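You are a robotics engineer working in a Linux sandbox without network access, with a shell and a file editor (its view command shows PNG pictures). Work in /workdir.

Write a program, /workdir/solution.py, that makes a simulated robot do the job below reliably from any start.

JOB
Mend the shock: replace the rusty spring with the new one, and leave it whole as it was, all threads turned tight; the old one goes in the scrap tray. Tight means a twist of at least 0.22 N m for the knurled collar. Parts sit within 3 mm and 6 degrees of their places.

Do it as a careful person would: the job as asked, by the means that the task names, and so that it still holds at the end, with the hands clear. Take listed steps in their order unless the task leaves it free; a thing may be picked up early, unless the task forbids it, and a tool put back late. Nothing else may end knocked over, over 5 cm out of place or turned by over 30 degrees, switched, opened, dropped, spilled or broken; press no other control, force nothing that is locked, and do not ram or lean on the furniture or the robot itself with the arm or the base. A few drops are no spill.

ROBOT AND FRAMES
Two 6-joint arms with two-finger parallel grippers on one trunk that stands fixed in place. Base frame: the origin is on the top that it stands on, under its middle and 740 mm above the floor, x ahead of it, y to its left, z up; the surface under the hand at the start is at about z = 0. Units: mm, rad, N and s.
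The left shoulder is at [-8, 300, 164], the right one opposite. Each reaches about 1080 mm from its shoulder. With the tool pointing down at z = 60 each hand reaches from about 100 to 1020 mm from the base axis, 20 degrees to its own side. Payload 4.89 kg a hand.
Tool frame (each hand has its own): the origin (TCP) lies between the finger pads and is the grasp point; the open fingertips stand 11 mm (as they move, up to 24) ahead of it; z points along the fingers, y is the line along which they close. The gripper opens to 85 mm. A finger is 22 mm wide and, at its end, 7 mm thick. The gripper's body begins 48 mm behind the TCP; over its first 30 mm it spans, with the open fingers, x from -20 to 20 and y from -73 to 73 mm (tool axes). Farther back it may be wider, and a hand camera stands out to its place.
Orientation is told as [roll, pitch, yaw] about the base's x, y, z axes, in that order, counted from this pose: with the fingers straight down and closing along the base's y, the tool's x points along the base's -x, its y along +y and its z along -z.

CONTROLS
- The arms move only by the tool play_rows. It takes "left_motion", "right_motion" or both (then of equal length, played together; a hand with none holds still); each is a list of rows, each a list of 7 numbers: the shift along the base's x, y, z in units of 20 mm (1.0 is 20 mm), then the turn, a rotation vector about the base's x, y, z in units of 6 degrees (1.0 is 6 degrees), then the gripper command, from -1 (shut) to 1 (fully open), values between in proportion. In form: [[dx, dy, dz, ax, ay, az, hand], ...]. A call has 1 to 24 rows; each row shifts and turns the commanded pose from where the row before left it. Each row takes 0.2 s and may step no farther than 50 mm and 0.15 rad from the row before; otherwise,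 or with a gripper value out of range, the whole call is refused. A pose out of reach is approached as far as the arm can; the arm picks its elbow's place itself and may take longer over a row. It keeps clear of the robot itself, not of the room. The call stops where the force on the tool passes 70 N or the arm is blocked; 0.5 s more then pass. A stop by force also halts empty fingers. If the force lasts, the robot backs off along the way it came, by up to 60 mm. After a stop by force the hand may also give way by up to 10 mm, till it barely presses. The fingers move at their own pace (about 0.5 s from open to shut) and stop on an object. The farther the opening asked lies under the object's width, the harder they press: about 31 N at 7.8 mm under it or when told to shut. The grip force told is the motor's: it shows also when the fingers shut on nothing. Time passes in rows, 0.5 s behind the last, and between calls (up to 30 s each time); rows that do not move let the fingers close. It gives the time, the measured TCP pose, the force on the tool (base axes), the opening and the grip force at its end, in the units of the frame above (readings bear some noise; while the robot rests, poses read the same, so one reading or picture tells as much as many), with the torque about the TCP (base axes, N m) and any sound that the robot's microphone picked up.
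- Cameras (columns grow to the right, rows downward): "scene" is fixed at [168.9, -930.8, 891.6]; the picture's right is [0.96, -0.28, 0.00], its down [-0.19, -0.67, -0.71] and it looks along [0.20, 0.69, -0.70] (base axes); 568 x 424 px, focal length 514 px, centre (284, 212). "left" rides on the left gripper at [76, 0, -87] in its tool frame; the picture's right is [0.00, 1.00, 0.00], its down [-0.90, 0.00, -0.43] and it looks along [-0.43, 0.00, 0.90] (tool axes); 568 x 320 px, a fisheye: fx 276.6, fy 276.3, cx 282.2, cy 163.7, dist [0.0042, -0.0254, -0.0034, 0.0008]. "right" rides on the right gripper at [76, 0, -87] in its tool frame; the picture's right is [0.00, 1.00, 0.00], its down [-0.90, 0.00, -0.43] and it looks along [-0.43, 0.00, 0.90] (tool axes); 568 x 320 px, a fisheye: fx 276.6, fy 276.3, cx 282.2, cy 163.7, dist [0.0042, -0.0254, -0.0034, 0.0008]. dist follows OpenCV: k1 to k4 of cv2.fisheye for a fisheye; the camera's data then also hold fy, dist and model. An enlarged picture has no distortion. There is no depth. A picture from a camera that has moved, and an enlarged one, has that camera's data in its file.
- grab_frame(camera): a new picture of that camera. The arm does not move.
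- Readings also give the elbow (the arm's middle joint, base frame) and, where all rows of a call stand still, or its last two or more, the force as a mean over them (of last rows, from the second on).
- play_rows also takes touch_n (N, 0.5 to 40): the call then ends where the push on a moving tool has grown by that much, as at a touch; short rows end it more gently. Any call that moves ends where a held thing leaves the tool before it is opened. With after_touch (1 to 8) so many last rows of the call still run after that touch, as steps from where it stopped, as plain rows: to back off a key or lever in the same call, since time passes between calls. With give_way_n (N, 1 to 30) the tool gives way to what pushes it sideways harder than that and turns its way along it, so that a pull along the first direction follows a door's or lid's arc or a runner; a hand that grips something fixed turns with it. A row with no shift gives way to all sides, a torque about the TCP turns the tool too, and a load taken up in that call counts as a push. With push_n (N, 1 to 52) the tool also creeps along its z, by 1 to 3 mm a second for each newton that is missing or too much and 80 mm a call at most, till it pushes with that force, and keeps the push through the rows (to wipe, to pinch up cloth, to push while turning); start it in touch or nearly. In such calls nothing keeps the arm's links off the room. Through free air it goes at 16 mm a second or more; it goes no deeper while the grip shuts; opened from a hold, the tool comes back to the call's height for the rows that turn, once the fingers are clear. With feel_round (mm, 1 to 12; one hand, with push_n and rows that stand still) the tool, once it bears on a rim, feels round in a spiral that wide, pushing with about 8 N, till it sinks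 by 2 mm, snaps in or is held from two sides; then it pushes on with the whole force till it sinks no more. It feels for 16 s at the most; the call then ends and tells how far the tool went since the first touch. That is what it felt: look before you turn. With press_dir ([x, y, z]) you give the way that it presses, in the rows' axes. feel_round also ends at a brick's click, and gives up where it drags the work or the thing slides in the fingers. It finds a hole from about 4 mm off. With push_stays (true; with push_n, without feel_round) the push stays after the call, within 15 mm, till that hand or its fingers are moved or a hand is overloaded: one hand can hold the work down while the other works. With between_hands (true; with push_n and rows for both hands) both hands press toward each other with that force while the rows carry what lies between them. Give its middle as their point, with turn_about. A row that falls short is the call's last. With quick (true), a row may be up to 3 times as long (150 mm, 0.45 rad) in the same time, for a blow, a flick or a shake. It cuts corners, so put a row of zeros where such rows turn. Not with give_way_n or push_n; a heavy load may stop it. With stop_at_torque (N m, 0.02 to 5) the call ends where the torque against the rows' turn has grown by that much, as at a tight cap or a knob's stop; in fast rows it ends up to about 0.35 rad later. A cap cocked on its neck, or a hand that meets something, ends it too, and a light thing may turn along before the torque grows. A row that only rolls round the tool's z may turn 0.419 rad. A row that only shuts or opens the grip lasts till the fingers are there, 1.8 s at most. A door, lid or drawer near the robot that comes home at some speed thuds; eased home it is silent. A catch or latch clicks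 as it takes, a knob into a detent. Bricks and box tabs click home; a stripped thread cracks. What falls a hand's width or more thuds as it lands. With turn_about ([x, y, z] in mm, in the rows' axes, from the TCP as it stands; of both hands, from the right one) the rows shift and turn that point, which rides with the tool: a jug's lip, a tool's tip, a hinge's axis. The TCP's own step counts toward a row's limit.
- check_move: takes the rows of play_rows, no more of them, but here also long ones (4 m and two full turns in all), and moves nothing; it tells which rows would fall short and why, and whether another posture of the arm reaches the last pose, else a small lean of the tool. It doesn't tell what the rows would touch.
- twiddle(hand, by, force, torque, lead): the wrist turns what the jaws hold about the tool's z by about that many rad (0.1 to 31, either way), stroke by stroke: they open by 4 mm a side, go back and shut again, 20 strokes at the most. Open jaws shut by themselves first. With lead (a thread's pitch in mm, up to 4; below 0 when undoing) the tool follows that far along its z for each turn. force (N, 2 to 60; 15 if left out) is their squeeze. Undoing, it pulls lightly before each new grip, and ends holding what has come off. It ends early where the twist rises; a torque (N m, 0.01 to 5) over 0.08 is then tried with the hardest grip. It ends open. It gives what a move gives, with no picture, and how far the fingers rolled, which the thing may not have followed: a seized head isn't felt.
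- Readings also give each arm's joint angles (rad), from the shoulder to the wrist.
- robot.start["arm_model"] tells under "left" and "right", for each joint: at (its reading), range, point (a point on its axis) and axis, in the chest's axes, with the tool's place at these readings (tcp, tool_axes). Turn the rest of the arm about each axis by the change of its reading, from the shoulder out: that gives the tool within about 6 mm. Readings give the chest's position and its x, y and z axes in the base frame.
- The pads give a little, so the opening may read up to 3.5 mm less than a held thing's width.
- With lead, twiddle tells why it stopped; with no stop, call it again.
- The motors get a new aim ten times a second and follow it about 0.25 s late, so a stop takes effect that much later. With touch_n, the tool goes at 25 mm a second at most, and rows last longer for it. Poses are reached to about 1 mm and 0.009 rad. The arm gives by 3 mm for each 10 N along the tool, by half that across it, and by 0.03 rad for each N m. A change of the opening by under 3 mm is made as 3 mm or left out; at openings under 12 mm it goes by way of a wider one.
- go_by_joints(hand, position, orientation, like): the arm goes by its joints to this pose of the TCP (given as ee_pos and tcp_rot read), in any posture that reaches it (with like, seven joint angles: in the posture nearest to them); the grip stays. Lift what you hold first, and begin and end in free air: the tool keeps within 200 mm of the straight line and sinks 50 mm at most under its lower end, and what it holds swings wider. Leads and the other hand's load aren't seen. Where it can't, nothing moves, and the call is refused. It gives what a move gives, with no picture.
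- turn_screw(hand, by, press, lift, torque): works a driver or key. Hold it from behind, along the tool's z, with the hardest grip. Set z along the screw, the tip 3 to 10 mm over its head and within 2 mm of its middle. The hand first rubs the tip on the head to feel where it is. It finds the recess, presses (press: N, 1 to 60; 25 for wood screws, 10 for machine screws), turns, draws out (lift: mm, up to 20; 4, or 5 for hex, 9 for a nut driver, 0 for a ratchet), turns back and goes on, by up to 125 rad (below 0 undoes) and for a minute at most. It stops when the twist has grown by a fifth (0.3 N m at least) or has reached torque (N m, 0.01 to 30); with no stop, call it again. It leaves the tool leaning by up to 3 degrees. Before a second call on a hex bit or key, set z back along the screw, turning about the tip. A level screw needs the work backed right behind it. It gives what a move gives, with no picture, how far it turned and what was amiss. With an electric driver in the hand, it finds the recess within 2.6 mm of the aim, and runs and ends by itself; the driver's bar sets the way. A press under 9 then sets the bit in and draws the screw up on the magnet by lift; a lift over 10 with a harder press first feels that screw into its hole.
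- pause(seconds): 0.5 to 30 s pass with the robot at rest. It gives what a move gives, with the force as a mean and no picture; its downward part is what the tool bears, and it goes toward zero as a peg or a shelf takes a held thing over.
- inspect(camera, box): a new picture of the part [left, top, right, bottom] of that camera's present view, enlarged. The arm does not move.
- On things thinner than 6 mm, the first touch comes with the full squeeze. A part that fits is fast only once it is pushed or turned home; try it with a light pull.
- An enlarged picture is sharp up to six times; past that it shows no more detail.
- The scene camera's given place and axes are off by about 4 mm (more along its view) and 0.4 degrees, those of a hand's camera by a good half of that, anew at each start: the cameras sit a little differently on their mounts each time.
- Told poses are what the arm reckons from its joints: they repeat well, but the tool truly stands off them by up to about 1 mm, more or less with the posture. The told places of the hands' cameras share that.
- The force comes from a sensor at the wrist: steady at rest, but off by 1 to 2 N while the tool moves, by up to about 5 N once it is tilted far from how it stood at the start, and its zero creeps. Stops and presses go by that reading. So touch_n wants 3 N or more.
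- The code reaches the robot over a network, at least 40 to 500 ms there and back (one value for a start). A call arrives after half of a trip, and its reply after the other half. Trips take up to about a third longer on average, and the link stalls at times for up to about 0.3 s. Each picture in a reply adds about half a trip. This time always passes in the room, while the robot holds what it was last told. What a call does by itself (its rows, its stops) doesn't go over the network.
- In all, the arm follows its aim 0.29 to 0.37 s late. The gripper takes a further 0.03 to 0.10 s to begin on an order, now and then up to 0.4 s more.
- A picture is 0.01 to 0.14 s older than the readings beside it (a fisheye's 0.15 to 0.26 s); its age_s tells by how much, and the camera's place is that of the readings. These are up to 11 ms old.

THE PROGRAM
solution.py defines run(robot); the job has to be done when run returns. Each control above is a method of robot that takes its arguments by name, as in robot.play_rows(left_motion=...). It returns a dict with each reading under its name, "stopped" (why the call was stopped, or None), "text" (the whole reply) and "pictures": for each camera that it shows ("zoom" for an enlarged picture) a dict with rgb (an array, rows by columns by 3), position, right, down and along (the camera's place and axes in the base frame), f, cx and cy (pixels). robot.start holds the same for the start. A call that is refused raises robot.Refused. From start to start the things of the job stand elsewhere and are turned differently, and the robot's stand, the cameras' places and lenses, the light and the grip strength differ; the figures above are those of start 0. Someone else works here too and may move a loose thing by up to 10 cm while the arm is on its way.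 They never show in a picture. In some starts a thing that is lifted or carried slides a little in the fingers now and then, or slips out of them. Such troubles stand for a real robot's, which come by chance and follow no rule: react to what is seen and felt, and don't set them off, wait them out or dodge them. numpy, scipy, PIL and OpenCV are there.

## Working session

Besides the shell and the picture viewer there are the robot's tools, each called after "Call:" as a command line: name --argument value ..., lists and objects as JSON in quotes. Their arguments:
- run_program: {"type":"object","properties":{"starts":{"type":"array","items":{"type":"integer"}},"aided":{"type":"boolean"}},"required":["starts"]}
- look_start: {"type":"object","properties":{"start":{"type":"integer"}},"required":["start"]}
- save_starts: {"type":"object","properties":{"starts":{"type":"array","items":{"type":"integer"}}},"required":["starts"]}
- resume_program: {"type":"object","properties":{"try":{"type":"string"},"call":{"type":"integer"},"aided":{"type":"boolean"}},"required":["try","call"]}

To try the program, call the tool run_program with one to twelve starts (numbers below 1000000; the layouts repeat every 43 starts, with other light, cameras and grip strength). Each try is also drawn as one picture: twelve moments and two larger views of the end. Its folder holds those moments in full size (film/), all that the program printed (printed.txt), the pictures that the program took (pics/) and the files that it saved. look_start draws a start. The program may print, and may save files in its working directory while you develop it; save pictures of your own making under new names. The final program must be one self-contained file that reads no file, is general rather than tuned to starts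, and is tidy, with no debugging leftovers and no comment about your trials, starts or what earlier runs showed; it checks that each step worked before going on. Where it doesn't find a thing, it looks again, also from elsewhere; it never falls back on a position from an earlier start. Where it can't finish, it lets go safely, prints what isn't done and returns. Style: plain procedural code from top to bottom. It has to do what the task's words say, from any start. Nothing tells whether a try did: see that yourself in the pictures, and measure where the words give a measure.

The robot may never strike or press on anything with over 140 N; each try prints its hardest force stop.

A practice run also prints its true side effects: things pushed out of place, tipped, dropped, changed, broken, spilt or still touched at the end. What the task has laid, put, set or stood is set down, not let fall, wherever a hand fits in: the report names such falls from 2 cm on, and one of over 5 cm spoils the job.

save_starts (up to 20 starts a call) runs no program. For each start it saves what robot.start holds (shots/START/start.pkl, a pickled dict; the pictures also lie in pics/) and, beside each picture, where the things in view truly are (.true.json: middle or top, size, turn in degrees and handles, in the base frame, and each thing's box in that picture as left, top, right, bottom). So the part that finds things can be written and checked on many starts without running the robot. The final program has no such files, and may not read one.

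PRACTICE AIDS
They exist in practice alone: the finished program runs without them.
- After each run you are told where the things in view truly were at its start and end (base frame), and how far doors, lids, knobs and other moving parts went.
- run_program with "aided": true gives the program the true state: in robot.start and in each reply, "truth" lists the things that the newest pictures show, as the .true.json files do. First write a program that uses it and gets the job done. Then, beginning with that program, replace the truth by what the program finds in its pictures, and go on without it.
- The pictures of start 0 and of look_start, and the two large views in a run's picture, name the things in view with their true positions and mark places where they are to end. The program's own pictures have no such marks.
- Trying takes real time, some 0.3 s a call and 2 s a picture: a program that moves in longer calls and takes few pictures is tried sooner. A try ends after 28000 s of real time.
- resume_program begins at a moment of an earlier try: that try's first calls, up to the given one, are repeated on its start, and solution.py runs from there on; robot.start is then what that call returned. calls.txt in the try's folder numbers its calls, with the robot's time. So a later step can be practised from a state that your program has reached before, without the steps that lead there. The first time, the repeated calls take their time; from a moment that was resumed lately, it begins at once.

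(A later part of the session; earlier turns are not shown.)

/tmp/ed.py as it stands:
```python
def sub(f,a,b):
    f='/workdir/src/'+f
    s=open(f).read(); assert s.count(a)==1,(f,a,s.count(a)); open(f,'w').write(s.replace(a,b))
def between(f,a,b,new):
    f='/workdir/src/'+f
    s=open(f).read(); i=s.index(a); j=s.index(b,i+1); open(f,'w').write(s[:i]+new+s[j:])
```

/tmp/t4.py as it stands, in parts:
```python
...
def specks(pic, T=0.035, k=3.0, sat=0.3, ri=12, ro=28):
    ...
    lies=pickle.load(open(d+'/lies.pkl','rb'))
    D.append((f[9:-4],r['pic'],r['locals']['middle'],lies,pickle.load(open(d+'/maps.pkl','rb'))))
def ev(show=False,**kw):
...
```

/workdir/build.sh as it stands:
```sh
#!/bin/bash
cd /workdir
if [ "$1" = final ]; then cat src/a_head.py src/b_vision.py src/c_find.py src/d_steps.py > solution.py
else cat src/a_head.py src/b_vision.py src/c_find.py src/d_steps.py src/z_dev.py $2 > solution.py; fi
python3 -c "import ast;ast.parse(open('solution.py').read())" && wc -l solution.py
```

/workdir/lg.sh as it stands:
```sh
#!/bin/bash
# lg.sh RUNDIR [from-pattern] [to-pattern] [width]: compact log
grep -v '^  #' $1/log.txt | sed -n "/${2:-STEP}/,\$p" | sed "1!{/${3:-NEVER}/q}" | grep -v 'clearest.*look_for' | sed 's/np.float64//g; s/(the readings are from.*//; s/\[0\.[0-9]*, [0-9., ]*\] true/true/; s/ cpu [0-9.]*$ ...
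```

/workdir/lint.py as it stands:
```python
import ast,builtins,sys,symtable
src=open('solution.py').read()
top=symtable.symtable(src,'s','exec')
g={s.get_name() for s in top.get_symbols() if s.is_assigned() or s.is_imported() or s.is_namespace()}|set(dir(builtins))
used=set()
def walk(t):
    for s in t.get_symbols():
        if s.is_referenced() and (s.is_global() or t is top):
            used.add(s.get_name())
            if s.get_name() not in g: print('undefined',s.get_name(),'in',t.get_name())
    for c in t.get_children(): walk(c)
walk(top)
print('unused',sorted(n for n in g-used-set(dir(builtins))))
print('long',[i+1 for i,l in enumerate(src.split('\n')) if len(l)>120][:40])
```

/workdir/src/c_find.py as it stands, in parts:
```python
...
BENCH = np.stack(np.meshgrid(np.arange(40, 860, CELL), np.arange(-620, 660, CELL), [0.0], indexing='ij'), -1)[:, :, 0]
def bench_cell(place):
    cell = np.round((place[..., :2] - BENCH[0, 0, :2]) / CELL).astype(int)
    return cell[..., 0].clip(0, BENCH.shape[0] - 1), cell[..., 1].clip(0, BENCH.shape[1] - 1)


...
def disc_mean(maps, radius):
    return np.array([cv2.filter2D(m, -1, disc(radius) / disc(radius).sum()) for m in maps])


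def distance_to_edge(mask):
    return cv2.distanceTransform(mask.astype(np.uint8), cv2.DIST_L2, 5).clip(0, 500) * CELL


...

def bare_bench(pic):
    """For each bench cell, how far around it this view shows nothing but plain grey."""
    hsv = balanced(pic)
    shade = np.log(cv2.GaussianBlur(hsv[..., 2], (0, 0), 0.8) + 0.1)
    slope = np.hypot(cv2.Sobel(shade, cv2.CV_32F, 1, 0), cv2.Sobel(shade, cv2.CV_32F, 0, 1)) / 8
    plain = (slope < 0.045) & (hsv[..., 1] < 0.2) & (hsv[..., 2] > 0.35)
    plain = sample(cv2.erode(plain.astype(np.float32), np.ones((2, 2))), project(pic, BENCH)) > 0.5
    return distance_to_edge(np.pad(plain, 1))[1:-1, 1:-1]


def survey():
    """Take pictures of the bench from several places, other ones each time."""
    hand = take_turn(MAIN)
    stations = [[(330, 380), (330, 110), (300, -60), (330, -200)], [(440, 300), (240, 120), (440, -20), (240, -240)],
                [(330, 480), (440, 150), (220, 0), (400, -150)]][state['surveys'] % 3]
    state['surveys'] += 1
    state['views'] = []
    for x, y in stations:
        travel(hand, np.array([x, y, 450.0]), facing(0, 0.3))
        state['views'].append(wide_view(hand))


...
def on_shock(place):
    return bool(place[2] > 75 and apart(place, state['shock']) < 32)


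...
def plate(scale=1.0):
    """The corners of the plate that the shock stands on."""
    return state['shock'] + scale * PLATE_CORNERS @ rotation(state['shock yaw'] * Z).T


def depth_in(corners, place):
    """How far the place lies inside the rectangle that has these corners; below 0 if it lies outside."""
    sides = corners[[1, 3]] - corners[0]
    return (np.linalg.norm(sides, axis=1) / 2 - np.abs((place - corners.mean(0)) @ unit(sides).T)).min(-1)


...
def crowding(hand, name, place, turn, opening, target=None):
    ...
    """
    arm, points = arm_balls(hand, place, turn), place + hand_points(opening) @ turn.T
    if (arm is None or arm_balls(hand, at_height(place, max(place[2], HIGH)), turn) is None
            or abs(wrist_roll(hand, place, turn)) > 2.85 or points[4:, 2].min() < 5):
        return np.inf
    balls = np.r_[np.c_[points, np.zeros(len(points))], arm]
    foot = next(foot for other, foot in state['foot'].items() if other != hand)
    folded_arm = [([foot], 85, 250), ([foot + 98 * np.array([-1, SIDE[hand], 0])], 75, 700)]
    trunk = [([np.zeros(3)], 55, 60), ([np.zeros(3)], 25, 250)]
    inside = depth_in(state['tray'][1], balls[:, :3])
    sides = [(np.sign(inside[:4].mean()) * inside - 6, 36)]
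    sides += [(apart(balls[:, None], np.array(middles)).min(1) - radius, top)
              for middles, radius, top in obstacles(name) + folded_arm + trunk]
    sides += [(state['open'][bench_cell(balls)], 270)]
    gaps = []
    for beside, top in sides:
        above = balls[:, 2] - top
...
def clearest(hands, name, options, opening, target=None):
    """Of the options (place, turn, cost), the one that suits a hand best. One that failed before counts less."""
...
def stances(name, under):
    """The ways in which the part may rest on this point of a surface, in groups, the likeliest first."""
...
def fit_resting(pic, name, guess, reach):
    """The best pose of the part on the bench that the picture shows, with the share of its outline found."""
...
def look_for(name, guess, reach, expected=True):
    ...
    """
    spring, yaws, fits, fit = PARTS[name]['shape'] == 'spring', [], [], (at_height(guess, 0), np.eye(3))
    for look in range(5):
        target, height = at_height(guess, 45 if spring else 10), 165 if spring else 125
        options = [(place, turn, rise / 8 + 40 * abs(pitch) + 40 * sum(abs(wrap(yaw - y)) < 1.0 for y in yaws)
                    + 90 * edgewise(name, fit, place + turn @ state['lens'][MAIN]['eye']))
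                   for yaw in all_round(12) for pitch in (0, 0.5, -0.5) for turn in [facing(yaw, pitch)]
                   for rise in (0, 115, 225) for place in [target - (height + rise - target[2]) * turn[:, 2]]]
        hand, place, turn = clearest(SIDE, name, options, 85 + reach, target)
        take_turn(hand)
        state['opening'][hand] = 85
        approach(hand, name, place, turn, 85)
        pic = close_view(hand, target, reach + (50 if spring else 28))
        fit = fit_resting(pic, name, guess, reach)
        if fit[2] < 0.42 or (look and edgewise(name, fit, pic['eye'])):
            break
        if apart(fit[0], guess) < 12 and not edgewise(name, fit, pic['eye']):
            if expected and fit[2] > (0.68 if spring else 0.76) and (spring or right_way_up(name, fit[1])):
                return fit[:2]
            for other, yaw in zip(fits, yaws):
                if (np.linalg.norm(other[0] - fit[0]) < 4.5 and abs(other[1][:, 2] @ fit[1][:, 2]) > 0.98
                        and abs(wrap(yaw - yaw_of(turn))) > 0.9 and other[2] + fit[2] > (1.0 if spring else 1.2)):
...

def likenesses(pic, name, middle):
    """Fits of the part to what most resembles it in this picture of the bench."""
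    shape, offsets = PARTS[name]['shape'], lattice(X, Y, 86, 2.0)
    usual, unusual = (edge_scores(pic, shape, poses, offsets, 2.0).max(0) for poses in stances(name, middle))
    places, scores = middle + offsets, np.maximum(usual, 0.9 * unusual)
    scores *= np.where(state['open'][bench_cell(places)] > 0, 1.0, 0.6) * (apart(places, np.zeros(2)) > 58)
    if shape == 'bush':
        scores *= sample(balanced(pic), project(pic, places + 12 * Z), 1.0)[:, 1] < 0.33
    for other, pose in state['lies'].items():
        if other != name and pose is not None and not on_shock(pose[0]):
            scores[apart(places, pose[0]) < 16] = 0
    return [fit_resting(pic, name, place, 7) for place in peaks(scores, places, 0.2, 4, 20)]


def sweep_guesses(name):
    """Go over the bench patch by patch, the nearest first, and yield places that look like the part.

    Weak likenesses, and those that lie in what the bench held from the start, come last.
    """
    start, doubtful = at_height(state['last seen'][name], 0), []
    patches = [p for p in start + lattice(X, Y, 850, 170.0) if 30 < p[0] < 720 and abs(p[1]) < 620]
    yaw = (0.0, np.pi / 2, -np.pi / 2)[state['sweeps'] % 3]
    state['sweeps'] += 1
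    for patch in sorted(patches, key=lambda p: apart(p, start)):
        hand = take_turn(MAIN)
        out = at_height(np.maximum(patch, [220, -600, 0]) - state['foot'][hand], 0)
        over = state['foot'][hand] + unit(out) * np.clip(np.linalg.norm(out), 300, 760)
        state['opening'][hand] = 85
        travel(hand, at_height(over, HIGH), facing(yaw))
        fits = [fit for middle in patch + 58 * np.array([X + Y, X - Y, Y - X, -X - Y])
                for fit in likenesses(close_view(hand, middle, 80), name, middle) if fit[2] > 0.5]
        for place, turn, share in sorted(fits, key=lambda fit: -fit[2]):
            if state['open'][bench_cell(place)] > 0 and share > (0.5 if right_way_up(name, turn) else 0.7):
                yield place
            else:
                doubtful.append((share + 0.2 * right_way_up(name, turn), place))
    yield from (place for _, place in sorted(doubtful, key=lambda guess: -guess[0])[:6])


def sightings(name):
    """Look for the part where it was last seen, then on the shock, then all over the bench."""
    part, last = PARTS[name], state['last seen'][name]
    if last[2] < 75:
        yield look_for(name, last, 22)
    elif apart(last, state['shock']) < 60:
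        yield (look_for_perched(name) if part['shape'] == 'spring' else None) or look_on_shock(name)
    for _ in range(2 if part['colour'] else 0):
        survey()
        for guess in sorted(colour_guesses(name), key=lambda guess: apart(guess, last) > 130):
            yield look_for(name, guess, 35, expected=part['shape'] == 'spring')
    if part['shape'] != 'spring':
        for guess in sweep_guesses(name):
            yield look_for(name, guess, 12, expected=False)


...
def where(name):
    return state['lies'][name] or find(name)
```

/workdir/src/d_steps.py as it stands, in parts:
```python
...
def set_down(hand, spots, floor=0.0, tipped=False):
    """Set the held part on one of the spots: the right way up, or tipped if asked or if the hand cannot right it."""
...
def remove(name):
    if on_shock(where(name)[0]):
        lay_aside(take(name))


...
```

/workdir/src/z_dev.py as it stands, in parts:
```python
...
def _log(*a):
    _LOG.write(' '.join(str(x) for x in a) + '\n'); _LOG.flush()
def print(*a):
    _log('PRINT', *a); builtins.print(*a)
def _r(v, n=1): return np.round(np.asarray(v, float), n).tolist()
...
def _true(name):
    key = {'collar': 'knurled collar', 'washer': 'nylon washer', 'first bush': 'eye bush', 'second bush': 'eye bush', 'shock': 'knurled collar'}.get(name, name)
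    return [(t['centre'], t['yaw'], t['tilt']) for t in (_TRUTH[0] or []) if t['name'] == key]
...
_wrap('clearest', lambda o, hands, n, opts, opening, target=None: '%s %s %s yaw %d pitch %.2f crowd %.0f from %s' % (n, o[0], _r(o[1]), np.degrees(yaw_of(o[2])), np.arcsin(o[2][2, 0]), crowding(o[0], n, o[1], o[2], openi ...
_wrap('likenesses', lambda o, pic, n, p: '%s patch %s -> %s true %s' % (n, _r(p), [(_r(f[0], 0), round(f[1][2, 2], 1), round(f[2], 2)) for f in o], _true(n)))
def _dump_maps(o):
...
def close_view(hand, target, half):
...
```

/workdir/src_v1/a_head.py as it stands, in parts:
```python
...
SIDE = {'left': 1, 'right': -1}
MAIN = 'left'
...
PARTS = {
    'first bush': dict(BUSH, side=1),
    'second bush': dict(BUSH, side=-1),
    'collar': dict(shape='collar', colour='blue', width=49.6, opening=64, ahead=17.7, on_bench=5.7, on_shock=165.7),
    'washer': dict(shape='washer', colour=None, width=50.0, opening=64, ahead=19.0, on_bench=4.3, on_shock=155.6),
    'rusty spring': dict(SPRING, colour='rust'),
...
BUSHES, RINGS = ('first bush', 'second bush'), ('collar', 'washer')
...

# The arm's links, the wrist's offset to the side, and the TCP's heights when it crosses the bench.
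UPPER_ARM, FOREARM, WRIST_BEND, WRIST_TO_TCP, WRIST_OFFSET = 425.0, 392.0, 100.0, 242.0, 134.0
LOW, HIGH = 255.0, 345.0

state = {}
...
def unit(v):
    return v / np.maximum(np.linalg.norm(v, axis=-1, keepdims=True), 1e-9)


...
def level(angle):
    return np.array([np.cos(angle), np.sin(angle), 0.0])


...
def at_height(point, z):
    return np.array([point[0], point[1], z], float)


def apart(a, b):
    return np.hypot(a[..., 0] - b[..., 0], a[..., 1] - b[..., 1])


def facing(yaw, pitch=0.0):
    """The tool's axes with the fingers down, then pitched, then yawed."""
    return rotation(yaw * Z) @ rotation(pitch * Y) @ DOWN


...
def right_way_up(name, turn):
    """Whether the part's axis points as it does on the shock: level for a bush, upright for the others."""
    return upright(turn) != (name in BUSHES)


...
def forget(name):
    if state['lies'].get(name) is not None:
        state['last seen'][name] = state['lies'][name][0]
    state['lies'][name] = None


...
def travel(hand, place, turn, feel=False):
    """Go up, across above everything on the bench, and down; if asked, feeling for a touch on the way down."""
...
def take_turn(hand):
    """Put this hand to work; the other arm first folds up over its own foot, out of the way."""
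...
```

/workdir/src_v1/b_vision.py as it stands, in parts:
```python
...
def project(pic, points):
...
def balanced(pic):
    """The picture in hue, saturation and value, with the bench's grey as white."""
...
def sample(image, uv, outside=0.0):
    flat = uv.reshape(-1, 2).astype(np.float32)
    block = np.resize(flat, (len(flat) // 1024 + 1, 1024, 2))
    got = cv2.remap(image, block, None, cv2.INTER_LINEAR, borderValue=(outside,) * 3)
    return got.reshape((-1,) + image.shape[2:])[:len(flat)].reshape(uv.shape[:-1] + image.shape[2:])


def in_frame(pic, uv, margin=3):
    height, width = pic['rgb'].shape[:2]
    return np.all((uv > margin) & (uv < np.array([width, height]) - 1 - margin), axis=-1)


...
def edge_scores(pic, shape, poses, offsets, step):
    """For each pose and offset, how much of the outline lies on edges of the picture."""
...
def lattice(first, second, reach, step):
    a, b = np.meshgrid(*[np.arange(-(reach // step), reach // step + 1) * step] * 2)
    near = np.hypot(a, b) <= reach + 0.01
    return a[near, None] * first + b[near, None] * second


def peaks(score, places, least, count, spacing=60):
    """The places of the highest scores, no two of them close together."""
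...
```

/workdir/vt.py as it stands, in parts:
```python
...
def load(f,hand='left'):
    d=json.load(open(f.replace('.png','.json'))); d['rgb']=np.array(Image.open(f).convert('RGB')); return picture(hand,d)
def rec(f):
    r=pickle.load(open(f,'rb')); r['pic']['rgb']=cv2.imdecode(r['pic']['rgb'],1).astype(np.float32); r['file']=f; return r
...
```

```bash
cd /workdir && cat > /tmp/t5.py <<'E'
src=open('/tmp/t4.py').read(); exec(src[:src.index('D=[]')])
kw=dict(k=1.5,T=0.04)
for n in (400,411,565):
    pic=load('runs/045_start206/pics/%03d_zoom.png'%n); s=specks(pic,**kw)
    print(n,[(p[:2].tolist(),round(float(s[bench_cell(p)]),2)) for p in peaks(s,BENCH,0.3,5,20)])
T=[];F=[];N=0
for f in sorted(glob.glob('runs/0[2-4]*/view_*.pkl')):
    r=pickle.load(open(f,'rb'))
    if r['caller']!='sweep_guesses' or not r['truth']: continue
    r=rec(f); pic=r['pic']; N+=1
    try: m=pickle.load(open(f.rsplit('/',1)[0]+'/maps.pkl','rb'))
    except Exception: continue
    s=specks(pic,**kw); tr=[(t['name'],np.array(t['centre'],float)) for t in r['truth']]
    for n,b in tr:
        if n=='eye bush' and b[2]<30 and in_frame(pic,project(pic,b),25) and b[0]>45: T.append((round(float(s[apart(BENCH,b)<9].max()),2),f[5:-4],b[:2].tolist()))
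    for p in peaks(s,BENCH,0.3,5,20):
        if all(apart(p,b)>(14 if n=='eye bush' else 30) for n,b in tr if n in('eye bush','nylon washer') and b[2]<30) and m['open'][bench_cell(p)]>0: F.append((round(float(s[bench_cell(p)]),2),f[5:-4],p[:2].tolist()))
T.sort();F.sort(reverse=True)
print(N,len(T),np.percentile([t[0] for t in T],[5,10,20,50]).round(2)); print(T[:16]); print(len(F),[x[0] for x in F[:60:3]]); print(F[:10])
E
OMP_NUM_THREADS=1 python3 /tmp/t5.py
```

```text
400 [([272.0, 48.0], 0.57), ([216.0, -48.0], 0.38), ([264.0, 236.0], 0.34)]
411 [([272.0, 44.0], 0.78), ([336.0, 12.0], 0.58), ([216.0, -48.0], 0.37)]
565 [([264.0, 44.0], 0.61), ([264.0, -64.0], 0.48), ([40.0, -16.0], 0.39), ([212.0, -48.0], 0.37)]Traceback (most recent call last):
  File "/tmp/t5.py", line 13, in <module>
    s=specks(pic,**kw); tr=[(t['name'],np.array(t['centre'],float)) for t in r['truth']]
                                                ~^^^^^^^^^^
KeyError: 'centre'
```

```bash
cd /workdir && sed -i "s/for t in r\['truth'\]\]/for t in r['truth'] if 'centre' in t]/" /tmp/t5.py && OMP_NUM_THREADS=1 python3 /tmp/t5.py | tail -4
```

```text
250 86 [0.47 0.52 0.55 0.68]
[(0.03, '043_start10/view_0052', [412.0, 212.0]), (0.18, '043_start9/view_0054', [434.0, 270.0]), (0.33, '025_start7/view_1049', [374.0, -16.0]), (0.43, '043_start1/view_0050', [436.0, 40.0]), (0.47, '024_start10/view_0298', [314.0, -39.0]), (0.47, '029_start19/view_0401', [357.0, 178.0]), (0.49, '025_start7/view_0511', [250.0, 189.0]), (0.5, '025_start7/view_0451', [250.0, 189.0]), (0.51, '025_start7/view_0234', [250.0, 189.0]), (0.52, '024_start10/view_0291', [314.0, -39.0]), (0.52, '025_start7/view_0212', [250.0, 189.0]), (0.52, '025_start7/view_0465', [250.0, 189.0]), (0.53, '029_start22/view_0442', [207.0, -116.0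]), (0.54, '025_start7/view_0278', [485.0, 18.0]), (0.54, '025_start7/view_0284', [250.0, 189.0]), (0.54, '025_start7/view_0451', [485.0, 18.0])]
198 [0.6, 0.51, 0.48, 0.47, 0.45, 0.44, 0.43, 0.43, 0.42, 0.42, 0.42, 0.41, 0.41, 0.4, 0.4, 0.39, 0.39, 0.39, 0.38, 0.38]
[(0.6, '025_start10/view_0056', [432.0, 8.0]), (0.59, '043_start8/view_0091', [424.0, 36.0]), (0.52, '024_start9/view_0439', [408.0, 68.0]), (0.51, '025_start7/view_0889', [592.0, -40.0]), (0.5, '043_start8/view_0077', [424.0, 40.0]), (0.48, '025_start7/view_0901', [524.0, -136.0]), (0.48, '025_start7/view_0230', [572.0, -52.0]), (0.47, '025_start7/view_0905', [316.0, -56.0]), (0.47, '025_start7/view_0903', [604.0, -48.0]), (0.47, '024_start7/view_0665', [320.0, -60.0])]
```

```bash
cd /workdir && cat >> /tmp/ed.py <<'E'
import glob
def _where(s):
    r=[f for f in sorted(glob.glob('/workdir/src/[a-d]_*.py')) if s in open(f).read()]
    assert len(r)==1,(s,r); return r[0]
def rep(a,b):
    f=_where(a); t=open(f).read(); assert t.count(a)==1,a; open(f,'w').write(t.replace(a,b))
def span(a,b,new):
    f=_where(a); t=open(f).read(); i=t.index(a); j=t.index(b,i); open(f,'w').write(t[:i]+new+t[j:])
E
python3 - <<'E'
exec(open('/tmp/ed.py').read())
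span("def bare_bench(","def survey(",'''def shading(pic, blur):
    """How steeply the brightness changes from pixel to pixel."""
    shade = np.log(cv2.GaussianBlur(balanced(pic)[..., 2], (0, 0), blur) + 0.1)
    return np.hypot(cv2.Sobel(shade, cv2.CV_32F, 1, 0), cv2.Sobel(shade, cv2.CV_32F, 0, 1)) / 8


def bare_bench(pic):
    """For each bench cell, how far around it this view shows nothing but plain grey."""
    hsv = balanced(pic)
    plain = (shading(pic, 0.8) < 0.045) & (hsv[..., 1] < 0.2) & (hsv[..., 2] > 0.35)
    plain = sample(cv2.erode(plain.astype(np.float32), np.ones((2, 2))), project(pic, BENCH)) > 0.5
    return distance_to_edge(np.pad(plain, 1))[1:-1, 1:-1]


def specks(pic):
    """For each bench cell, how much this view shows a small grey thing there, with plain bench around it."""
    scale = pic['f'][0] / pic['eye'][2]
    grey = cv2.erode((balanced(pic)[..., 1] < 0.3).astype(np.float32), np.ones((9, 9)))
    busy = cv2.GaussianBlur(grey * np.clip(25 * scale * shading(pic, 0.4 * scale) - 0.5, 0, 1), (0, 0), 1.5 * scale)
    busy = sample(busy, project(pic, BENCH + 10 * Z))
    inner, middle, outer = (disc_mean([busy], radius)[0] for radius in (12, 18, 28))
    return inner + 0.75 * middle - 2.25 * outer


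''')
span("def likenesses(","def sightings(",'''def likenesses(pic, name, middle):
    """Places around the middle at which this picture shows something like the part, each with how like it is."""
    shape, offsets = PARTS[name]['shape'], lattice(X, Y, 86, 2.0)
    usual, unusual = (edge_scores(pic, shape, poses, offsets, 2.0).max(0) for poses in stances(name, middle))
    places, scores = middle + offsets, np.maximum(usual, 0.9 * unusual)
    scores *= np.where(state['open'][bench_cell(places)] > 0, 1.0, 0.6)
    if shape == 'bush':
        scores *= sample(balanced(pic), project(pic, places + 12 * Z), 1.0)[:, 1] < 0.33
    fits = [fit_resting(pic, name, place, 7) for place in peaks(scores, places, 0.2, 4, 20)]
    found = [(place, share - 0.2 * (not right_way_up(name, turn))) for place, turn, share in fits if share > 0.5]
    if shape == 'bush':
        scores = specks(pic)
        found += [(place, scores[bench_cell(place)] + 0.1) for place in peaks(scores, BENCH, 0.3, 3, 20)]
    others = [pose[0] for other, pose in state['lies'].items() if other != name and pose and not on_shock(pose[0])]
    return [guess for guess in found if all(apart(guess[0], place) > 16 for place in others)]


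def sweep_guesses(name):
    """Go over the bench patch by patch, the nearest first, and yield places that look like the part.

    Weak likenesses, and those that lie in what the bench held from the start, come last.
    """
    start, doubtful, tried = at_height(state['last seen'][name], 0), [], []
    patches = [p for p in start + lattice(X, Y, 850, 170.0) if 30 < p[0] < 720 and abs(p[1]) < 620]
    yaw = (0.0, np.pi / 2, -np.pi / 2)[state['sweeps'] % 3]
    state['sweeps'] += 1
    for patch in sorted(patches, key=lambda p: apart(p, start)):
        hand = take_turn(MAIN)
        out = at_height(np.maximum(patch, [220, -600, 0]) - state['foot'][hand], 0)
        over = state['foot'][hand] + unit(out) * np.clip(np.linalg.norm(out), 300, 760)
        state['opening'][hand] = 85
        travel(hand, at_height(over, HIGH), facing(yaw))
        guesses = [guess for middle in patch + 58 * np.array([X + Y, X - Y, Y - X, -X - Y])
                   for guess in likenesses(close_view(hand, middle, 80), name, middle)]
        for place, merit in sorted(guesses, key=lambda guess: -guess[1]):
            if state['open'][bench_cell(place)] > 0 and merit > 0.52 and all(apart(place, p) > 10 for p in tried):
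                tried.append(place)
                yield place
            else:
                doubtful.append((place, merit))
    if doubtful:
        places, merits = map(np.array, zip(*doubtful))
        yield from peaks(merits, places, 0, 8, 12)


''')
t=open('src/z_dev.py').read().replace("[(_r(f[0], 0), round(f[1][2, 2], 1), round(f[2], 2)) for f in o]","[(_r(f[0], 0), round(float(f[1]), 2)) for f in o]"); open('src/z_dev.py','w').write(t)
E
python3 - <<'E'
import glob,re,numpy as np,ast
S=[]
for f in glob.glob('runs/0[2-4]*/log.txt'):
    for l in open(f):
        m=re.match(r'\* fit_resting look_for \w+ bush (\[.*?\]) ax (\[.*?\]) ph \S+ ([\d.]+) .* true (.*) cpu',l)
        if not m: continue
        p=np.array(eval(m.group(1))); tr=eval(m.group(4))
        if tr: S.append((min(np.linalg.norm(p-np.array(t[0])) for t in tr),float(m.group(3))))
S=np.array(S); print(len(S)); print('true',np.percentile(S[S[:,0]<4,1],[1,5,10,25,50]), (S[:,0]<4).sum()); print('false',np.percentile(S[S[:,0]>20,1],[50,75,90,97,100]),(S[:,0]>20).sum()); print('off',S[(S[:,0]>=4)&(S[:,0]<=20)].round(2).tolist()[:30])
E
```

```text
581
true [0.6248 0.69   0.73   0.8    0.85  ] 317
false [0.63 0.66 0.67 0.69 0.71] 229
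off [[6.38, 0.56], [17.75, 0.6], [5.19, 0.93], [4.5, 0.76], [9.4, 0.7], [4.35, 0.76], [4.31, 0.78], [10.06, 0.65], [4.26, 0.77], [4.24, 0.74], [4.13, 0.9], [4.79, 0.77], [4.5, 0.75], [10.04, 0.68], [4.15, 0.89], [4.19, 0.74], [4.03, 0.88], [4.27, 0.88], [4.97, 0.73], [4.19, 0.8], [4.14, 0.83], [4.79, 0.53], [4.24, 0.54], [4.36, 0.85], [4.04, 0.86], [4.22, 0.87], [4.17, 0.78], [4.36, 0.82], [4.02, 0.88], [4.46, 0.78]]
```

```bash
cd /workdir && python3 - <<'E'
exec(open('/tmp/ed.py').read())
rep("""        hand, place, turn = clearest(SIDE, name, options, 85 + reach, target)
        take_turn(hand)
""","""        try:
            hand, place, turn = clearest(SIDE, name, options, 85 + reach, target)
        except Trouble:
            break
        take_turn(hand)
""")
rep("""    return [guess for guess in found if all(apart(guess[0], place) > 16 for place in others)]
""","""    return [(place, merit) for place, merit in found
            if apart(place, np.zeros(2)) > TRUNK_FOOT and all(apart(place, other) > 16 for other in others)]
""")
rep("trunk = [([np.zeros(3)], 55, 60),","trunk = [([np.zeros(3)], TRUNK_FOOT, 60),")
rep("""# The arm's links, the wrist's offset to the side, and the TCP's heights when it crosses the bench.
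UPPER_ARM, FOREARM, WRIST_BEND, WRIST_TO_TCP, WRIST_OFFSET = 425.0, 392.0, 100.0, 242.0, 134.0
""","""# The arm's links, the wrist's offset, the radius of the trunk's foot, and the TCP's heights when it crosses the bench.
UPPER_ARM, FOREARM, WRIST_BEND, WRIST_TO_TCP, WRIST_OFFSET, TRUNK_FOOT = 425.0, 392.0, 100.0, 242.0, 134.0, 55.0
""")
E
cat > src/x_hard.py <<'E'

_rng = np.random.default_rng(); _free = free_spots; _DONE = set(); _lay_aside = lay_aside
KINDS = ['trunk', 'trunk', 'plate', 'tray', 'leaflet', 'far']
def _spots(name, kind):
    r = 12 if name in BUSHES else 27
    if kind == 'trunk':
        return [(_rng.uniform(57 + r, 115) * level(_rng.uniform(-1.5, 1.2)), 10.0 * k) for k in range(3)]
    room = np.minimum(state['open'], state['bare'] + 40)
    cand = BENCH[(room > r + 14) & (BENCH[..., 0] > 100)]
    for n, p in state['lies'].items():
        if p is not None and not on_shock(p[0]) and n != name: cand = cand[apart(cand, p[0]) > 75]
    dp, dt = -depth_in(plate(), cand), -depth_in(state['tray'][1], cand)
    ok = (dp > r + 3) & (dt > r + 3) & (apart(cand, state['foot'][MAIN]) < 760)
    sel = {'plate': dp < r + 12, 'tray': dt < r + 14, 'leaflet': (state['open'][bench_cell(cand)] < r + 30) & (apart(cand, state['shock']) < 380),
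           'far': (apart(cand, state['shock']) > 250) & (apart(cand, state['shock']) < 420)}[kind]
    cand = cand[ok & sel]
    return [(cand[i], 10.0 * k) for k, i in enumerate(_rng.choice(len(cand), 3))]
def lay_aside(hand):
    name = state['held'][hand]
    if name in _DONE or 'spring' in name: return _lay_aside(hand)
    _DONE.add(name); kind = _rng.choice(KINDS)
    spots = [s for s in _spots(name, kind) if all(p is None or apart(p[0], s[0]) > 62 for p in state['lies'].values())]
    try: set_down(hand, spots)
    except Trouble as t:
        _log('!!! HARD SPOT FAILED', kind, t)
        if state['held'][hand]: return _lay_aside(hand)
        raise
    _log('!!! HARD SPOT', name, kind, _r(state['lies'][name][0]))
    state['hidden'] = state.get('hidden', []) + [name]
_find = find
def find(name):
    if name in state.get('hidden', []):
        state['hidden'].remove(name); forget(name)
        p = state['last seen'][name] + _rng.uniform(50, 100) * level(_rng.uniform(0, 6.28)); p[0] = max(p[0], 130)
        state['last seen'][name] = p; _log('!!! MOVED', name, _r(p))
    return _find(name)
E
./build.sh dev src/x_hard.py && python3 lint.py 2>&1 | tail -5
```

```text
1864 solution.py
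unused ['_free']
long [1763, 1764, 1765, 1769, 1790, 1791, 1794, 1798, 1799, 1808, 1810, 1815, 1821, 1842]
```

Call:
run_program --starts '[206,207,209,3,12,19,26,38]' --aided true

```text
start 206: the program ran to its end; ended at 697 s after 432 calls; force stops 0; side effects: none; picture: runs/051_start206/film.png
truly, at the start (base frame, mm): new spring middle [198.0, -162.0, 48.0], turned 110.0 degrees; nylon washer middle [250.0, -50.0, 155.0], turned -90.0 degrees; knurled collar middle [250.0, -50.0, 166.0], turned -90.0 degrees; eye bush middle [250.0, -39.0, 195.0], turned 90.0 degrees; eye bush middle [250.0, -61.0, 195.0], turned 90.0 degrees; rusty spring middle [250.0, -50.0, 104.0], turned -90.0 degrees; shock scrap top [330.0, 230.0, 4.0], turned -90.0 degrees; leaflet middle [536.0, -226.0, 133.0], turned -94.0 degrees
truly, at the end (base frame, mm): new spring middle [251.0, -50.0, 104.0], turned -90.0 degrees; nylon washer middle [250.0, -50.0, 155.0], turned 73.0 degrees; knurled collar middle [250.0, -50.0, 166.0], turned -178.0 degrees; eye bush middle [250.0, -39.0, 195.0], turned 0.0 degrees; eye bush middle [250.0, -61.0, 195.0], turned 180.0 degrees; rusty spring middle [331.0, 230.0, 52.0], turned -106.0 degrees; shock scrap top [330.0, 230.0, 4.0], turned -90.0 degrees; scrap tray middle [330.0, 230.0, 18.0], turned -90.0 degrees
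The shock is mended and the rusty spring is in the scrap tray.

start 207: the program ran to its end; ended at 1053 s after 527 calls; force stops 0; side effects: none; picture: runs/051_start207/film.png
truly, at the start (base frame, mm): new spring middle [224.0, -89.0, 48.0], turned -130.0 degrees; nylon washer middle [250.0, 50.0, 155.0], turned -90.0 degrees; knurled collar middle [250.0, 50.0, 166.0], turned -90.0 degrees; eye bush middle [250.0, 61.0, 195.0], turned 90.0 degrees; eye bush middle [250.0, 39.0, 195.0], turned 90.0 degrees; rusty spring middle [250.0, 50.0, 104.0], turned -90.0 degrees; shock scrap top [330.0, 330.0, 4.0], turned -90.0 degrees; leaflet middle [471.0, -103.0, 133.0], turned -91.0 degrees; scrap tray middle [330.0, 330.0, 18.0], turned -90.0 degrees
truly, at the end (base frame, mm): new spring middle [249.0, 49.0, 104.0], turned -98.0 degrees; nylon washer middle [250.0, 50.0, 155.0], turned 29.0 degrees; knurled collar middle [250.0, 50.0, 166.0], turned -153.0 degrees; eye bush middle [250.0, 61.0, 195.0], turned 180.0 degrees; eye bush middle [250.0, 39.0, 195.0], turned 180.0 degrees; rusty spring middle [330.0, 330.0, 52.0], turned -75.0 degrees; shock scrap top [330.0, 330.0, 4.0], turned -90.0 degrees; scrap tray middle [330.0, 330.0, 18.0], turned -90.0 degrees
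Trying to push in the second bush: the fingers met something on their way down.
Trying to push in the second bush: the fingers met something on their way down.
Trying to push in the second bush: the fingers met something on their way down.
The shock is mended and the rusty spring is in the scrap tray.

start 209: the program ran to its end; ended at 880 s after 474 calls; force stops 0; side effects: none; picture: runs/051_start209/film.png
truly, at the start (base frame, mm): new spring middle [368.0, -14.0, 48.0], turned 25.0 degrees; nylon washer middle [350.0, -150.0, 155.0], turned -90.0 degrees; knurled collar middle [350.0, -150.0, 166.0], turned -90.0 degrees; eye bush middle [350.0, -139.0, 195.0], turned 90.0 degrees; eye bush middle [350.0, -161.0, 195.0], turned 90.0 degrees; rusty spring middle [350.0, -150.0, 104.0], turned -90.0 degrees; shock scrap top [430.0, 130.0, 4.0], turned -90.0 degrees; scrap tray middle [430.0, 130.0, 18.0], turned -90.0 degrees; leaflet middle [628.0, -400.0, 133.0], turned -74.0 degrees
truly, at the end (base frame, mm): new spring middle [349.0, -151.0, 104.0], turned -89.0 degrees; nylon washer middle [350.0, -150.0, 155.0], turned 44.0 degrees; knurled collar middle [350.0, -150.0, 166.0], turned -159.0 degrees; eye bush middle [350.0, -139.0, 195.0], turned 0.0 degrees; eye bush middle [350.0, -161.0, 195.0], turned 180.0 degrees; rusty spring middle [431.0, 129.0, 52.0], turned -105.0 degrees; shock scrap top [430.0, 130.0, 4.0], turned -90.0 degrees
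The shock is mended and the rusty spring is in the scrap tray.

start 3: the program ran to its end; ended at 1043 s after 493 calls; force stops 0; side effects: none; picture: runs/051_start3/film.png
truly, at the start (base frame, mm): new spring middle [266.0, -205.0, 48.0], turned -119.0 degrees; nylon washer middle [250.0, -50.0, 155.0], turned -90.0 degrees; knurled collar middle [250.0, -50.0, 166.0], turned -90.0 degrees; eye bush middle [250.0, -39.0, 195.0], turned 90.0 degrees; eye bush middle [250.0, -61.0, 195.0], turned 90.0 degrees; rusty spring middle [250.0, -50.0, 104.0], turned -90.0 degrees; shock scrap top [330.0, 230.0, 4.0], turned -90.0 degrees; leaflet middle [643.0, -266.0, 133.0], turned -79.0 degrees; scrap tray middle [330.0, 230.0, 18.0], turned -90.0 degrees
truly, at the end (base frame, mm): new spring middle [250.0, -50.0, 104.0], turned -93.0 degrees; nylon washer middle [250.0, -50.0, 155.0], turned 90.0 degrees; knurled collar middle [250.0, -50.0, 166.0], turned -164.0 degrees; eye bush middle [250.0, -39.0, 195.0], turned 0.0 degrees; eye bush middle [250.0, -61.0, 195.0], turned 0.0 degrees; rusty spring middle [328.0, 230.0, 52.0], turned -105.0 degrees; shock scrap top [330.0, 230.0, 4.0], turned -90.0 degrees; scrap tray middle [330.0, 230.0, 18.0], turned -90.0 degrees
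The shock is mended and the rusty spring is in the scrap tray.

start 12: the program ran to its end; ended at 1386 s after 780 calls; force stops 0; side effects: none; picture: runs/051_start12/film.png
truly, at the start (base frame, mm): new spring middle [213.0, -148.0, 48.0], turned 75.0 degrees; nylon washer middle [250.0, -50.0, 155.0], turned -90.0 degrees; knurled collar middle [250.0, -50.0, 166.0], turned -90.0 degrees; eye bush middle [250.0, -39.0, 195.0], turned 90.0 degrees; eye bush middle [250.0, -61.0, 195.0], turned 90.0 degrees; rusty spring middle [250.0, -50.0, 104.0], turned -90.0 degrees; shock scrap top [330.0, 230.0, 4.0], turned -90.0 degrees; leaflet middle [532.0, -303.0, 133.0], turned -102.0 degrees; scrap tray middle [330.0, 230.0, 18.0], turned -90.0 degrees
truly, at the end (base frame, mm): new spring middle [249.0, -49.0, 104.0], turned -91.0 degrees; nylon washer middle [250.0, -50.0, 155.0], turned -80.0 degrees; knurled collar middle [250.0, -50.0, 166.0], turned 110.0 degrees; eye bush middle [250.0, -39.0, 195.0], turned 180.0 degrees; eye bush middle [250.0, -61.0, 195.0], turned 180.0 degrees; rusty spring middle [331.0, 234.0, 52.0], turned -105.0 degrees; shock scrap top [330.0, 230.0, 4.0], turned -90.0 degrees; scrap tray middle [330.0, 230.0, 18.0], turned -90.0 degrees
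Trying to push in the first bush: the first bush was not found.
The shock is mended and the rusty spring is in the scrap tray.

start 19: the program ran to its end; ended at 896 s after 488 calls; force stops 0; side effects: none; picture: runs/051_start19/film.png
truly, at the start (base frame, mm): new spring middle [194.0, -213.0, 48.0], turned 79.0 degrees; nylon washer middle [350.0, -150.0, 155.0], turned -90.0 degrees; knurled collar middle [350.0, -150.0, 166.0], turned -90.0 degrees; eye bush middle [350.0, -139.0, 195.0], turned 90.0 degrees; eye bush middle [350.0, -161.0, 195.0], turned 90.0 degrees; rusty spring middle [350.0, -150.0, 104.0], turned -90.0 degrees; shock scrap top [430.0, 130.0, 4.0], turned -90.0 degrees; leaflet middle [585.0, -412.0, 133.0], turned -111.0 degrees; scrap tray middle [430.0, 130.0, 18.0], turned -90.0 degrees
truly, at the end (base frame, mm): new spring middle [349.0, -150.0, 104.0], turned -90.0 degrees; nylon washer middle [350.0, -150.0, 155.0], turned -90.0 degrees; knurled collar middle [350.0, -150.0, 166.0], turned -178.0 degrees; eye bush middle [350.0, -139.0, 195.0], turned 0.0 degrees; eye bush middle [350.0, -161.0, 195.0], turned 180.0 degrees; rusty spring middle [429.0, 128.0, 52.0], turned -105.0 degrees; shock scrap top [430.0, 130.0, 4.0], turned -90.0 degrees
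The shock is mended and the rusty spring is in the scrap tray.

start 26: the program ran to its end; ended at 1002 s after 516 calls; force stops 0; side effects: none; picture: runs/051_start26/film.png
truly, at the start (base frame, mm): new spring middle [395.0, 282.0, 48.0], turned -175.0 degrees; nylon washer middle [350.0, 150.0, 155.0], turned -90.0 degrees; knurled collar middle [350.0, 150.0, 166.0], turned -90.0 degrees; eye bush middle [350.0, 161.0, 195.0], turned 90.0 degrees; eye bush middle [350.0, 139.0, 195.0], turned 90.0 degrees; rusty spring middle [350.0, 150.0, 104.0], turned -90.0 degrees; shock scrap top [430.0, 430.0, 4.0], turned -90.0 degrees; scrap tray middle [430.0, 430.0, 18.0], turned -90.0 degrees
truly, at the end (base frame, mm): new spring middle [350.0, 149.0, 104.0], turned -93.0 degrees; nylon washer middle [350.0, 149.0, 155.0], turned -98.0 degrees; knurled collar middle [350.0, 150.0, 166.0], turned 13.0 degrees; eye bush middle [350.0, 161.0, 195.0], turned 0.0 degrees; eye bush middle [350.0, 139.0, 195.0], turned 180.0 degrees; rusty spring middle [433.0, 430.0, 52.0], turned -76.0 degrees; shock scrap top [430.0, 430.0, 4.0], turned -90.0 degrees
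The shock is mended and the rusty spring is in the scrap tray.

start 38: the program ran to its end; ended at 945 s after 524 calls; force stops 0; side effects: none; picture: runs/051_start38/film.png
truly, at the start (base frame, mm): new spring middle [333.0, -161.0, 48.0], turned -52.0 degrees; nylon washer middle [350.0, -50.0, 155.0], turned -90.0 degrees; knurled collar middle [350.0, -50.0, 166.0], turned -90.0 degrees; eye bush middle [350.0, -39.0, 195.0], turned 90.0 degrees; eye bush middle [350.0, -61.0, 195.0], turned 90.0 degrees; rusty spring middle [350.0, -50.0, 104.0], turned -90.0 degrees; shock scrap top [430.0, 230.0, 4.0], turned -90.0 degrees; leaflet middle [603.0, -200.0, 133.0], turned -90.0 degrees; scrap tray middle [430.0, 230.0, 18.0], turned -90.0 degrees
truly, at the end (base frame, mm): new spring middle [351.0, -50.0, 104.0], turned -89.0 degrees; nylon washer middle [350.0, -50.0, 155.0], turned -97.0 degrees; knurled collar middle [350.0, -50.0, 166.0], turned -110.0 degrees; eye bush middle [350.0, -39.0, 195.0], turned 0.0 degrees; eye bush middle [350.0, -61.0, 195.0], turned 180.0 degrees; rusty spring middle [433.0, 230.0, 52.0], turned -105.0 degrees; shock scrap top [430.0, 230.0, 4.0], turned -90.0 degrees
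Trying to fit the washer: the washer slipped out of the fingers.
The shock is mended and the rusty spring is in the scrap tray.
```

```bash
cd /workdir && cp final_v1.py.bak solution.py; grep -H '!!!' runs/051_*/log.txt | grep -v MOVED | sed 's/runs.051_start//; s/.log.txt:!!!//; s/HARD SPOT//' | cut -c1-90 | paste - - | column -t -s$'\t'; echo; ./lg.sh runs/051_start207 'STEP push in the second' 'STEP squeeze' 200 | grep -v likenesses | head -40; echo; ./lg.sh runs/051_start12 'STEP push in the first' 'STEP push in the sec' 260 | awk '!/likenesses/ || /0\.[4-9]/' | sed 's/\* likenesses b1 patch//; s/ true .*//' | head -70
```

```text
STEP push in the b2 call 375 t 754.9
!!! MOVED b2 [432.8,96.3,8.4]
* fit b2 [430.6,88.3,9.3] ax [-0.931,-0.365,0] ph -158 0.24 true [([250,61,195],180,90),([391,124,10],60,90)]
* fit b2 [388.1,125,9.3] ax [0.865,-0.501,0] ph -30 0.83 true [([250,61,195],180,90),([391,124,10],60,90)]
* fit b2 [388.2,124.8,9.3] ax [0.877,-0.481,0] ph -28 0.67 true [([250,61,195],180,90),([391,124,10],60,90)]
* clearest b2 left [382.9,128.1,28.5] yaw -30 pitch -0.30 crowd 15 from take_from_bench
* precheck [0.1,-0.1,0] [0.89]
PRINT Trying to push in the b2: the fingers met something on their way down.
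* fit b2 [388.1,125.1,9.3] ax [0.863,-0.504,0] ph -30 0.86 true [([250,61,195],180,90),([391,124,10],60,90)]
* fit b2 [388.1,125,9.3] ax [0.864,-0.504,0] ph -30 0.86 true [([250,61,195],180,90),([391,124,10],60,90)]
* clearest b2 left [390.7,124.1,28.5] yaw 59 pitch 0.30 crowd 25 from take_from_bench
* precheck [0,-0.3,0] [0.83]
PRINT Trying to push in the b2: the fingers met something on their way down.
* fit b2 [387.9,125.3,9.3] ax [0.866,-0.5,0] ph -29 0.84 true [([250,61,195],180,90),([391,124,10],60,90)]
* fit b2 [388,125.5,9.3] ax [0.864,-0.504,0] ph -30 0.83 true [([250,61,195],180,90),([391,124,10],60,90)]
* clearest b2 left [390.7,124.5,28.5] yaw -120 pitch -0.30 crowd 25 from take_from_bench
* precheck [0.6,-0.6,0] [0.83]
PRINT Trying to push in the b2: the fingers met something on their way down.
* fit b2 [388.2,125.2,9.3] ax [0.864,-0.504,0] ph -30 0.83 true [([250,61,195],180,90),([391,124,10],60,90)]
* fit b2 [388.1,125.3,9.3] ax [0.864,-0.503,0] ph -30 0.82 true [([250,61,195],180,90),([391,124,10],60,90)]
* clearest b2 left [382.9,128.4,28.5] yaw -30 pitch -0.30 crowd 15 from take_from_bench
* precheck [0.4,-0.2,0] [0.86]
* check_hold b2 inhand [-0.6,-0,21.9] ax [-0.963,-0,0.27] ph 0 world [389.2,124.3,64.9] [0.97] true [([250,61,195],180,90),([390,123,66],59,90)]
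* clearest b2 left [309.7,174.3,30.3] yaw 15 pitch -0.27 crowd 0 from set_down
* fit b2 [314.6,174.6,9.3] ax [0.966,0.258,0] ph 14 0.89 true [([250,61,195],180,90),([317,175,9],105,90)]
* clearest b2 left [309.2,173.1,26.3] yaw 14 pitch 0.00 crowd 0 from take_from_bench
* precheck [-0.1,0,0] [0.94]
* check_hold b2 inhand [-5.3,-0,17.5] ax [-1,-0.001,-0.016] ph 166 world [250.5,20.7,238.9] [0.92] true [([250,61,195],180,90),([250,24,240],180,90)]
* look_on_shock b2 [250.4,33.2,196.5] ax [0.001,1,0] ph 89 [0.99] true [([250,61,195],180,90),([250,38,195],178,90)]
STEP squeeze the bushes home call 508 t 1016.9

STEP push in the b1 call 371 t 653.0
!!! MOVED b1 [130,-63,8.7]
* fit b1 [133.2,-73,9.3] ax [0.838,-0.546,0] ph -33 0.04
 [242,-5,0] -> [([216,-48,0],0.49)]
 [242,-121,0] -> [([216,-56,0],0.47)]
 [358,-291,0] -> [([428,-372,0],0.47),([432,-352,0],0.41)]
 [358,165,0] -> [([357,148,8],0.54)]
* fit b1 [364.9,140.6,13.3] ax [-0.023,1,0] ph 91 0.40
 [188,-345,0] -> [([116,-372,0],0.4)]
 [72,-345,0] -> [([104,-368,0],0.4)]
 [528,-121,0] -> [([553,-146,9],0.56),([565,-156,13],0.3),([600,-196,0],0.52),([568,-164,0],0.46)]
 [412,-121,0] -> [([472,-216,0],0.41)]
 [358,-345,0] -> [([412,-420,0],0.49)]
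 [358,-461,0] -> [([413,-478,10],0.5),([416,-404,0],0.48),([400,-460,0],0.4)]
 [528,-175,0] -> [([495,-252,13],0.33),([551,-128,11],0.6),([600,-172,0],0.61)]
 [528,-291,0] -> [([496,-260,0],0.46),([604,-260,0],0.44)]
 [412,-175,0] -> [([483,-235,7],0.53),([484,-212,9],0.59)]
 [358,219,0] -> [([344,138,10],0.61)]
* fit b1 [334,142.8,9.3] ax [0.015,1,0] ph 89 0.42
* fit b1 [341.5,148.3,13.3] ax [0.544,0.839,0] ph 57 0.19
 [528,-345,0] -> [([474,-405,9],0.55),([556,-420,0],0.53),([568,-380,0],0.45),([452,-284,0],0.41)]
 [528,-461,0] -> [([463,-438,8],0.54),([560,-400,0],0.52),([540,-468,0],0.49),([524,-524,0],0.49)]
 [412,-345,0] -> [([453,-339,9],0.58),([475,-402,9],0.55),([412,-424,0],0.42),([452,-284,0],0.41)]
 [412,-461,0] -> [([463,-438,7],0.5),([420,-396,0],0.42)]
 [698,-121,0] -> [([689,-130,9],0.59),([732,-196,0],0.42)]
 [582,-121,0] -> [([596,-188,13],0.63),([514,-136,9],0.54),([608,-208,0],0.65),([508,-136,0],0.48),([580,-120,0],0.47)]
 [358,-515,0] -> [([419,-480,9],0.5),([400,-456,0],0.51)]
 [698,-175,0] -> [([632,-148,9],0.54),([644,-164,0],0.5)]
 [698,-291,0] -> [([756,-298,9],0.62),([664,-352,0],0.59)]
 [582,-175,0] -> [([630,-146,12],0.53),([539,-138,11],0.62),([515,-134,9],0.63),([578,-188,11],0.54),([648,-160,0],0.66),([512,-128,0],0.46)]
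 [582,-291,0] -> [([660,-348,0],0.41)]
 [528,-515,0] -> [([536,-516,0],0.49),([556,-460,0],0.43)]
 [412,-515,0] -> [([404,-448,0],0.46)]
 [698,-345,0] -> [([672,-282,13],0.32),([752,-348,0],0.62),([720,-308,0],0.62),([616,-280,0],0.49)]
 [698,-461,0] -> [([692,-544,0],0.62)]
 [582,-345,0] -> [([528,-412,0],0.52),([580,-420,0],0.51),([624,-284,0],0.47)]
 [582,-461,0] -> [([504,-488,0],0.51),([540,-540,0],0.49),([520,-448,0],0.46)]
 [188,675,0] -> [([167,735,7],0.51)]
 [698,-515,0] -> [([824,-532,0],0.46),([612,-592,0],0.42)]
 [698,-631,0] -> [([742,-593,9],0.51),([568,-524,0],0.42)]
 [582,-515,0] -> [([536,-436,0],0.65),([508,-532,0],0.52),([524,-476,0],0.51)]
 [582,-631,0] -> [([508,-528,0],0.65),([728,-592,0],0.41)]
 [528,675,0] -> [([571,714,9],0.51)]
 [412,675,0] -> [([399,713,7],0.51),([350,713,7],0.52),([367,712,8],0.51)]
* fit b1 [348.4,711.8,6.3] ax [0.005,-0.956,-0.292] ph 91 0.47
* fit b1 [338.8,711.7,7] ax [-0.003,-0.963,-0.269] ph 95 0.47
* fit b1 [337.6,709.6,9.3] ax [-0.009,1,0] ph 90 0.28
 [582,675,0] -> [([533,714,7],0.55),([546,713,8],0.67),([593,714,6],0.52)]
* fit b1 [550.9,711.3,9.5] ax [-0.008,-0.976,-0.219] ph 88 0.54
* fit b1 [561.6,711.2,9.4] ax [0.001,-0.971,-0.237] ph 90 0.49
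* fit b1 [565.3,716.3,11.4] ax [-0.166,-0.986,0.009] ph -93 0.52
* fit b1 [566.5,719.5,9.3] ax [0.173,-0.985,0] ph -80 0.28
* fit b1 [541.8,711.3,9.5] ax [-0.008,-0.975,-0.222] ph 83 0.53
* fit b1 [554.7,710.6,11.2] ax [0.003,-0.98,-0.197] ph 89 0.53
* fit b1 [561.3,716,9.3] ax [-0.151,-0.988,0] ph -98 0.52
* fit b1 [568.7,710.7,9.3] ax [-0.317,-0.948,0] ph -108 0.32
* fit b1 [647.6,-170.9,9.3] ax [1,0.006,0] ph 0 0.16
* fit b1 [508,-528,0] ax [0,0,1] ph 0 0.00
* fit b1 [603.1,-200,9.3] ax [-0.473,0.881,0] ph 118 0.20
* fit b1 [539.9,-446.7,7.5] ax [0,0,1] ph 0 0.26
* fit b1 [594.9,-179.2,9.3] ax [-0.89,-0.457,0] ph -152 0.42
* fit b1 [514.9,-126.3,7.6] ax [-0.849,0.439,-0.295] ph -28 0.33
* fit b1 [684.6,-547,9.3] ax [0.851,-0.524,0] ph -31 0.06
* fit b1 [765.3,-352.4,13.2] ax [0,0,-1] ph 180 0.05
PRINT Trying to push in the b1: the b1 was not found.
* fit b1 [134,-72.7,9.3] ax [0.714,-0.7,0] ph -44 0.04
 [188,-5,0] -> [([216,-48,0],0.47)]
 [188,-121,0] -> [([212,-56,0],0.49)]
 [72,-121,0] -> [([48,-91,9],0.54),([52,-96,0],0.63)]
* fit b1 [50.7,-90.8,9.3] ax [0.27,-0.963,0] ph -74 0.89bash: column: command not found
```

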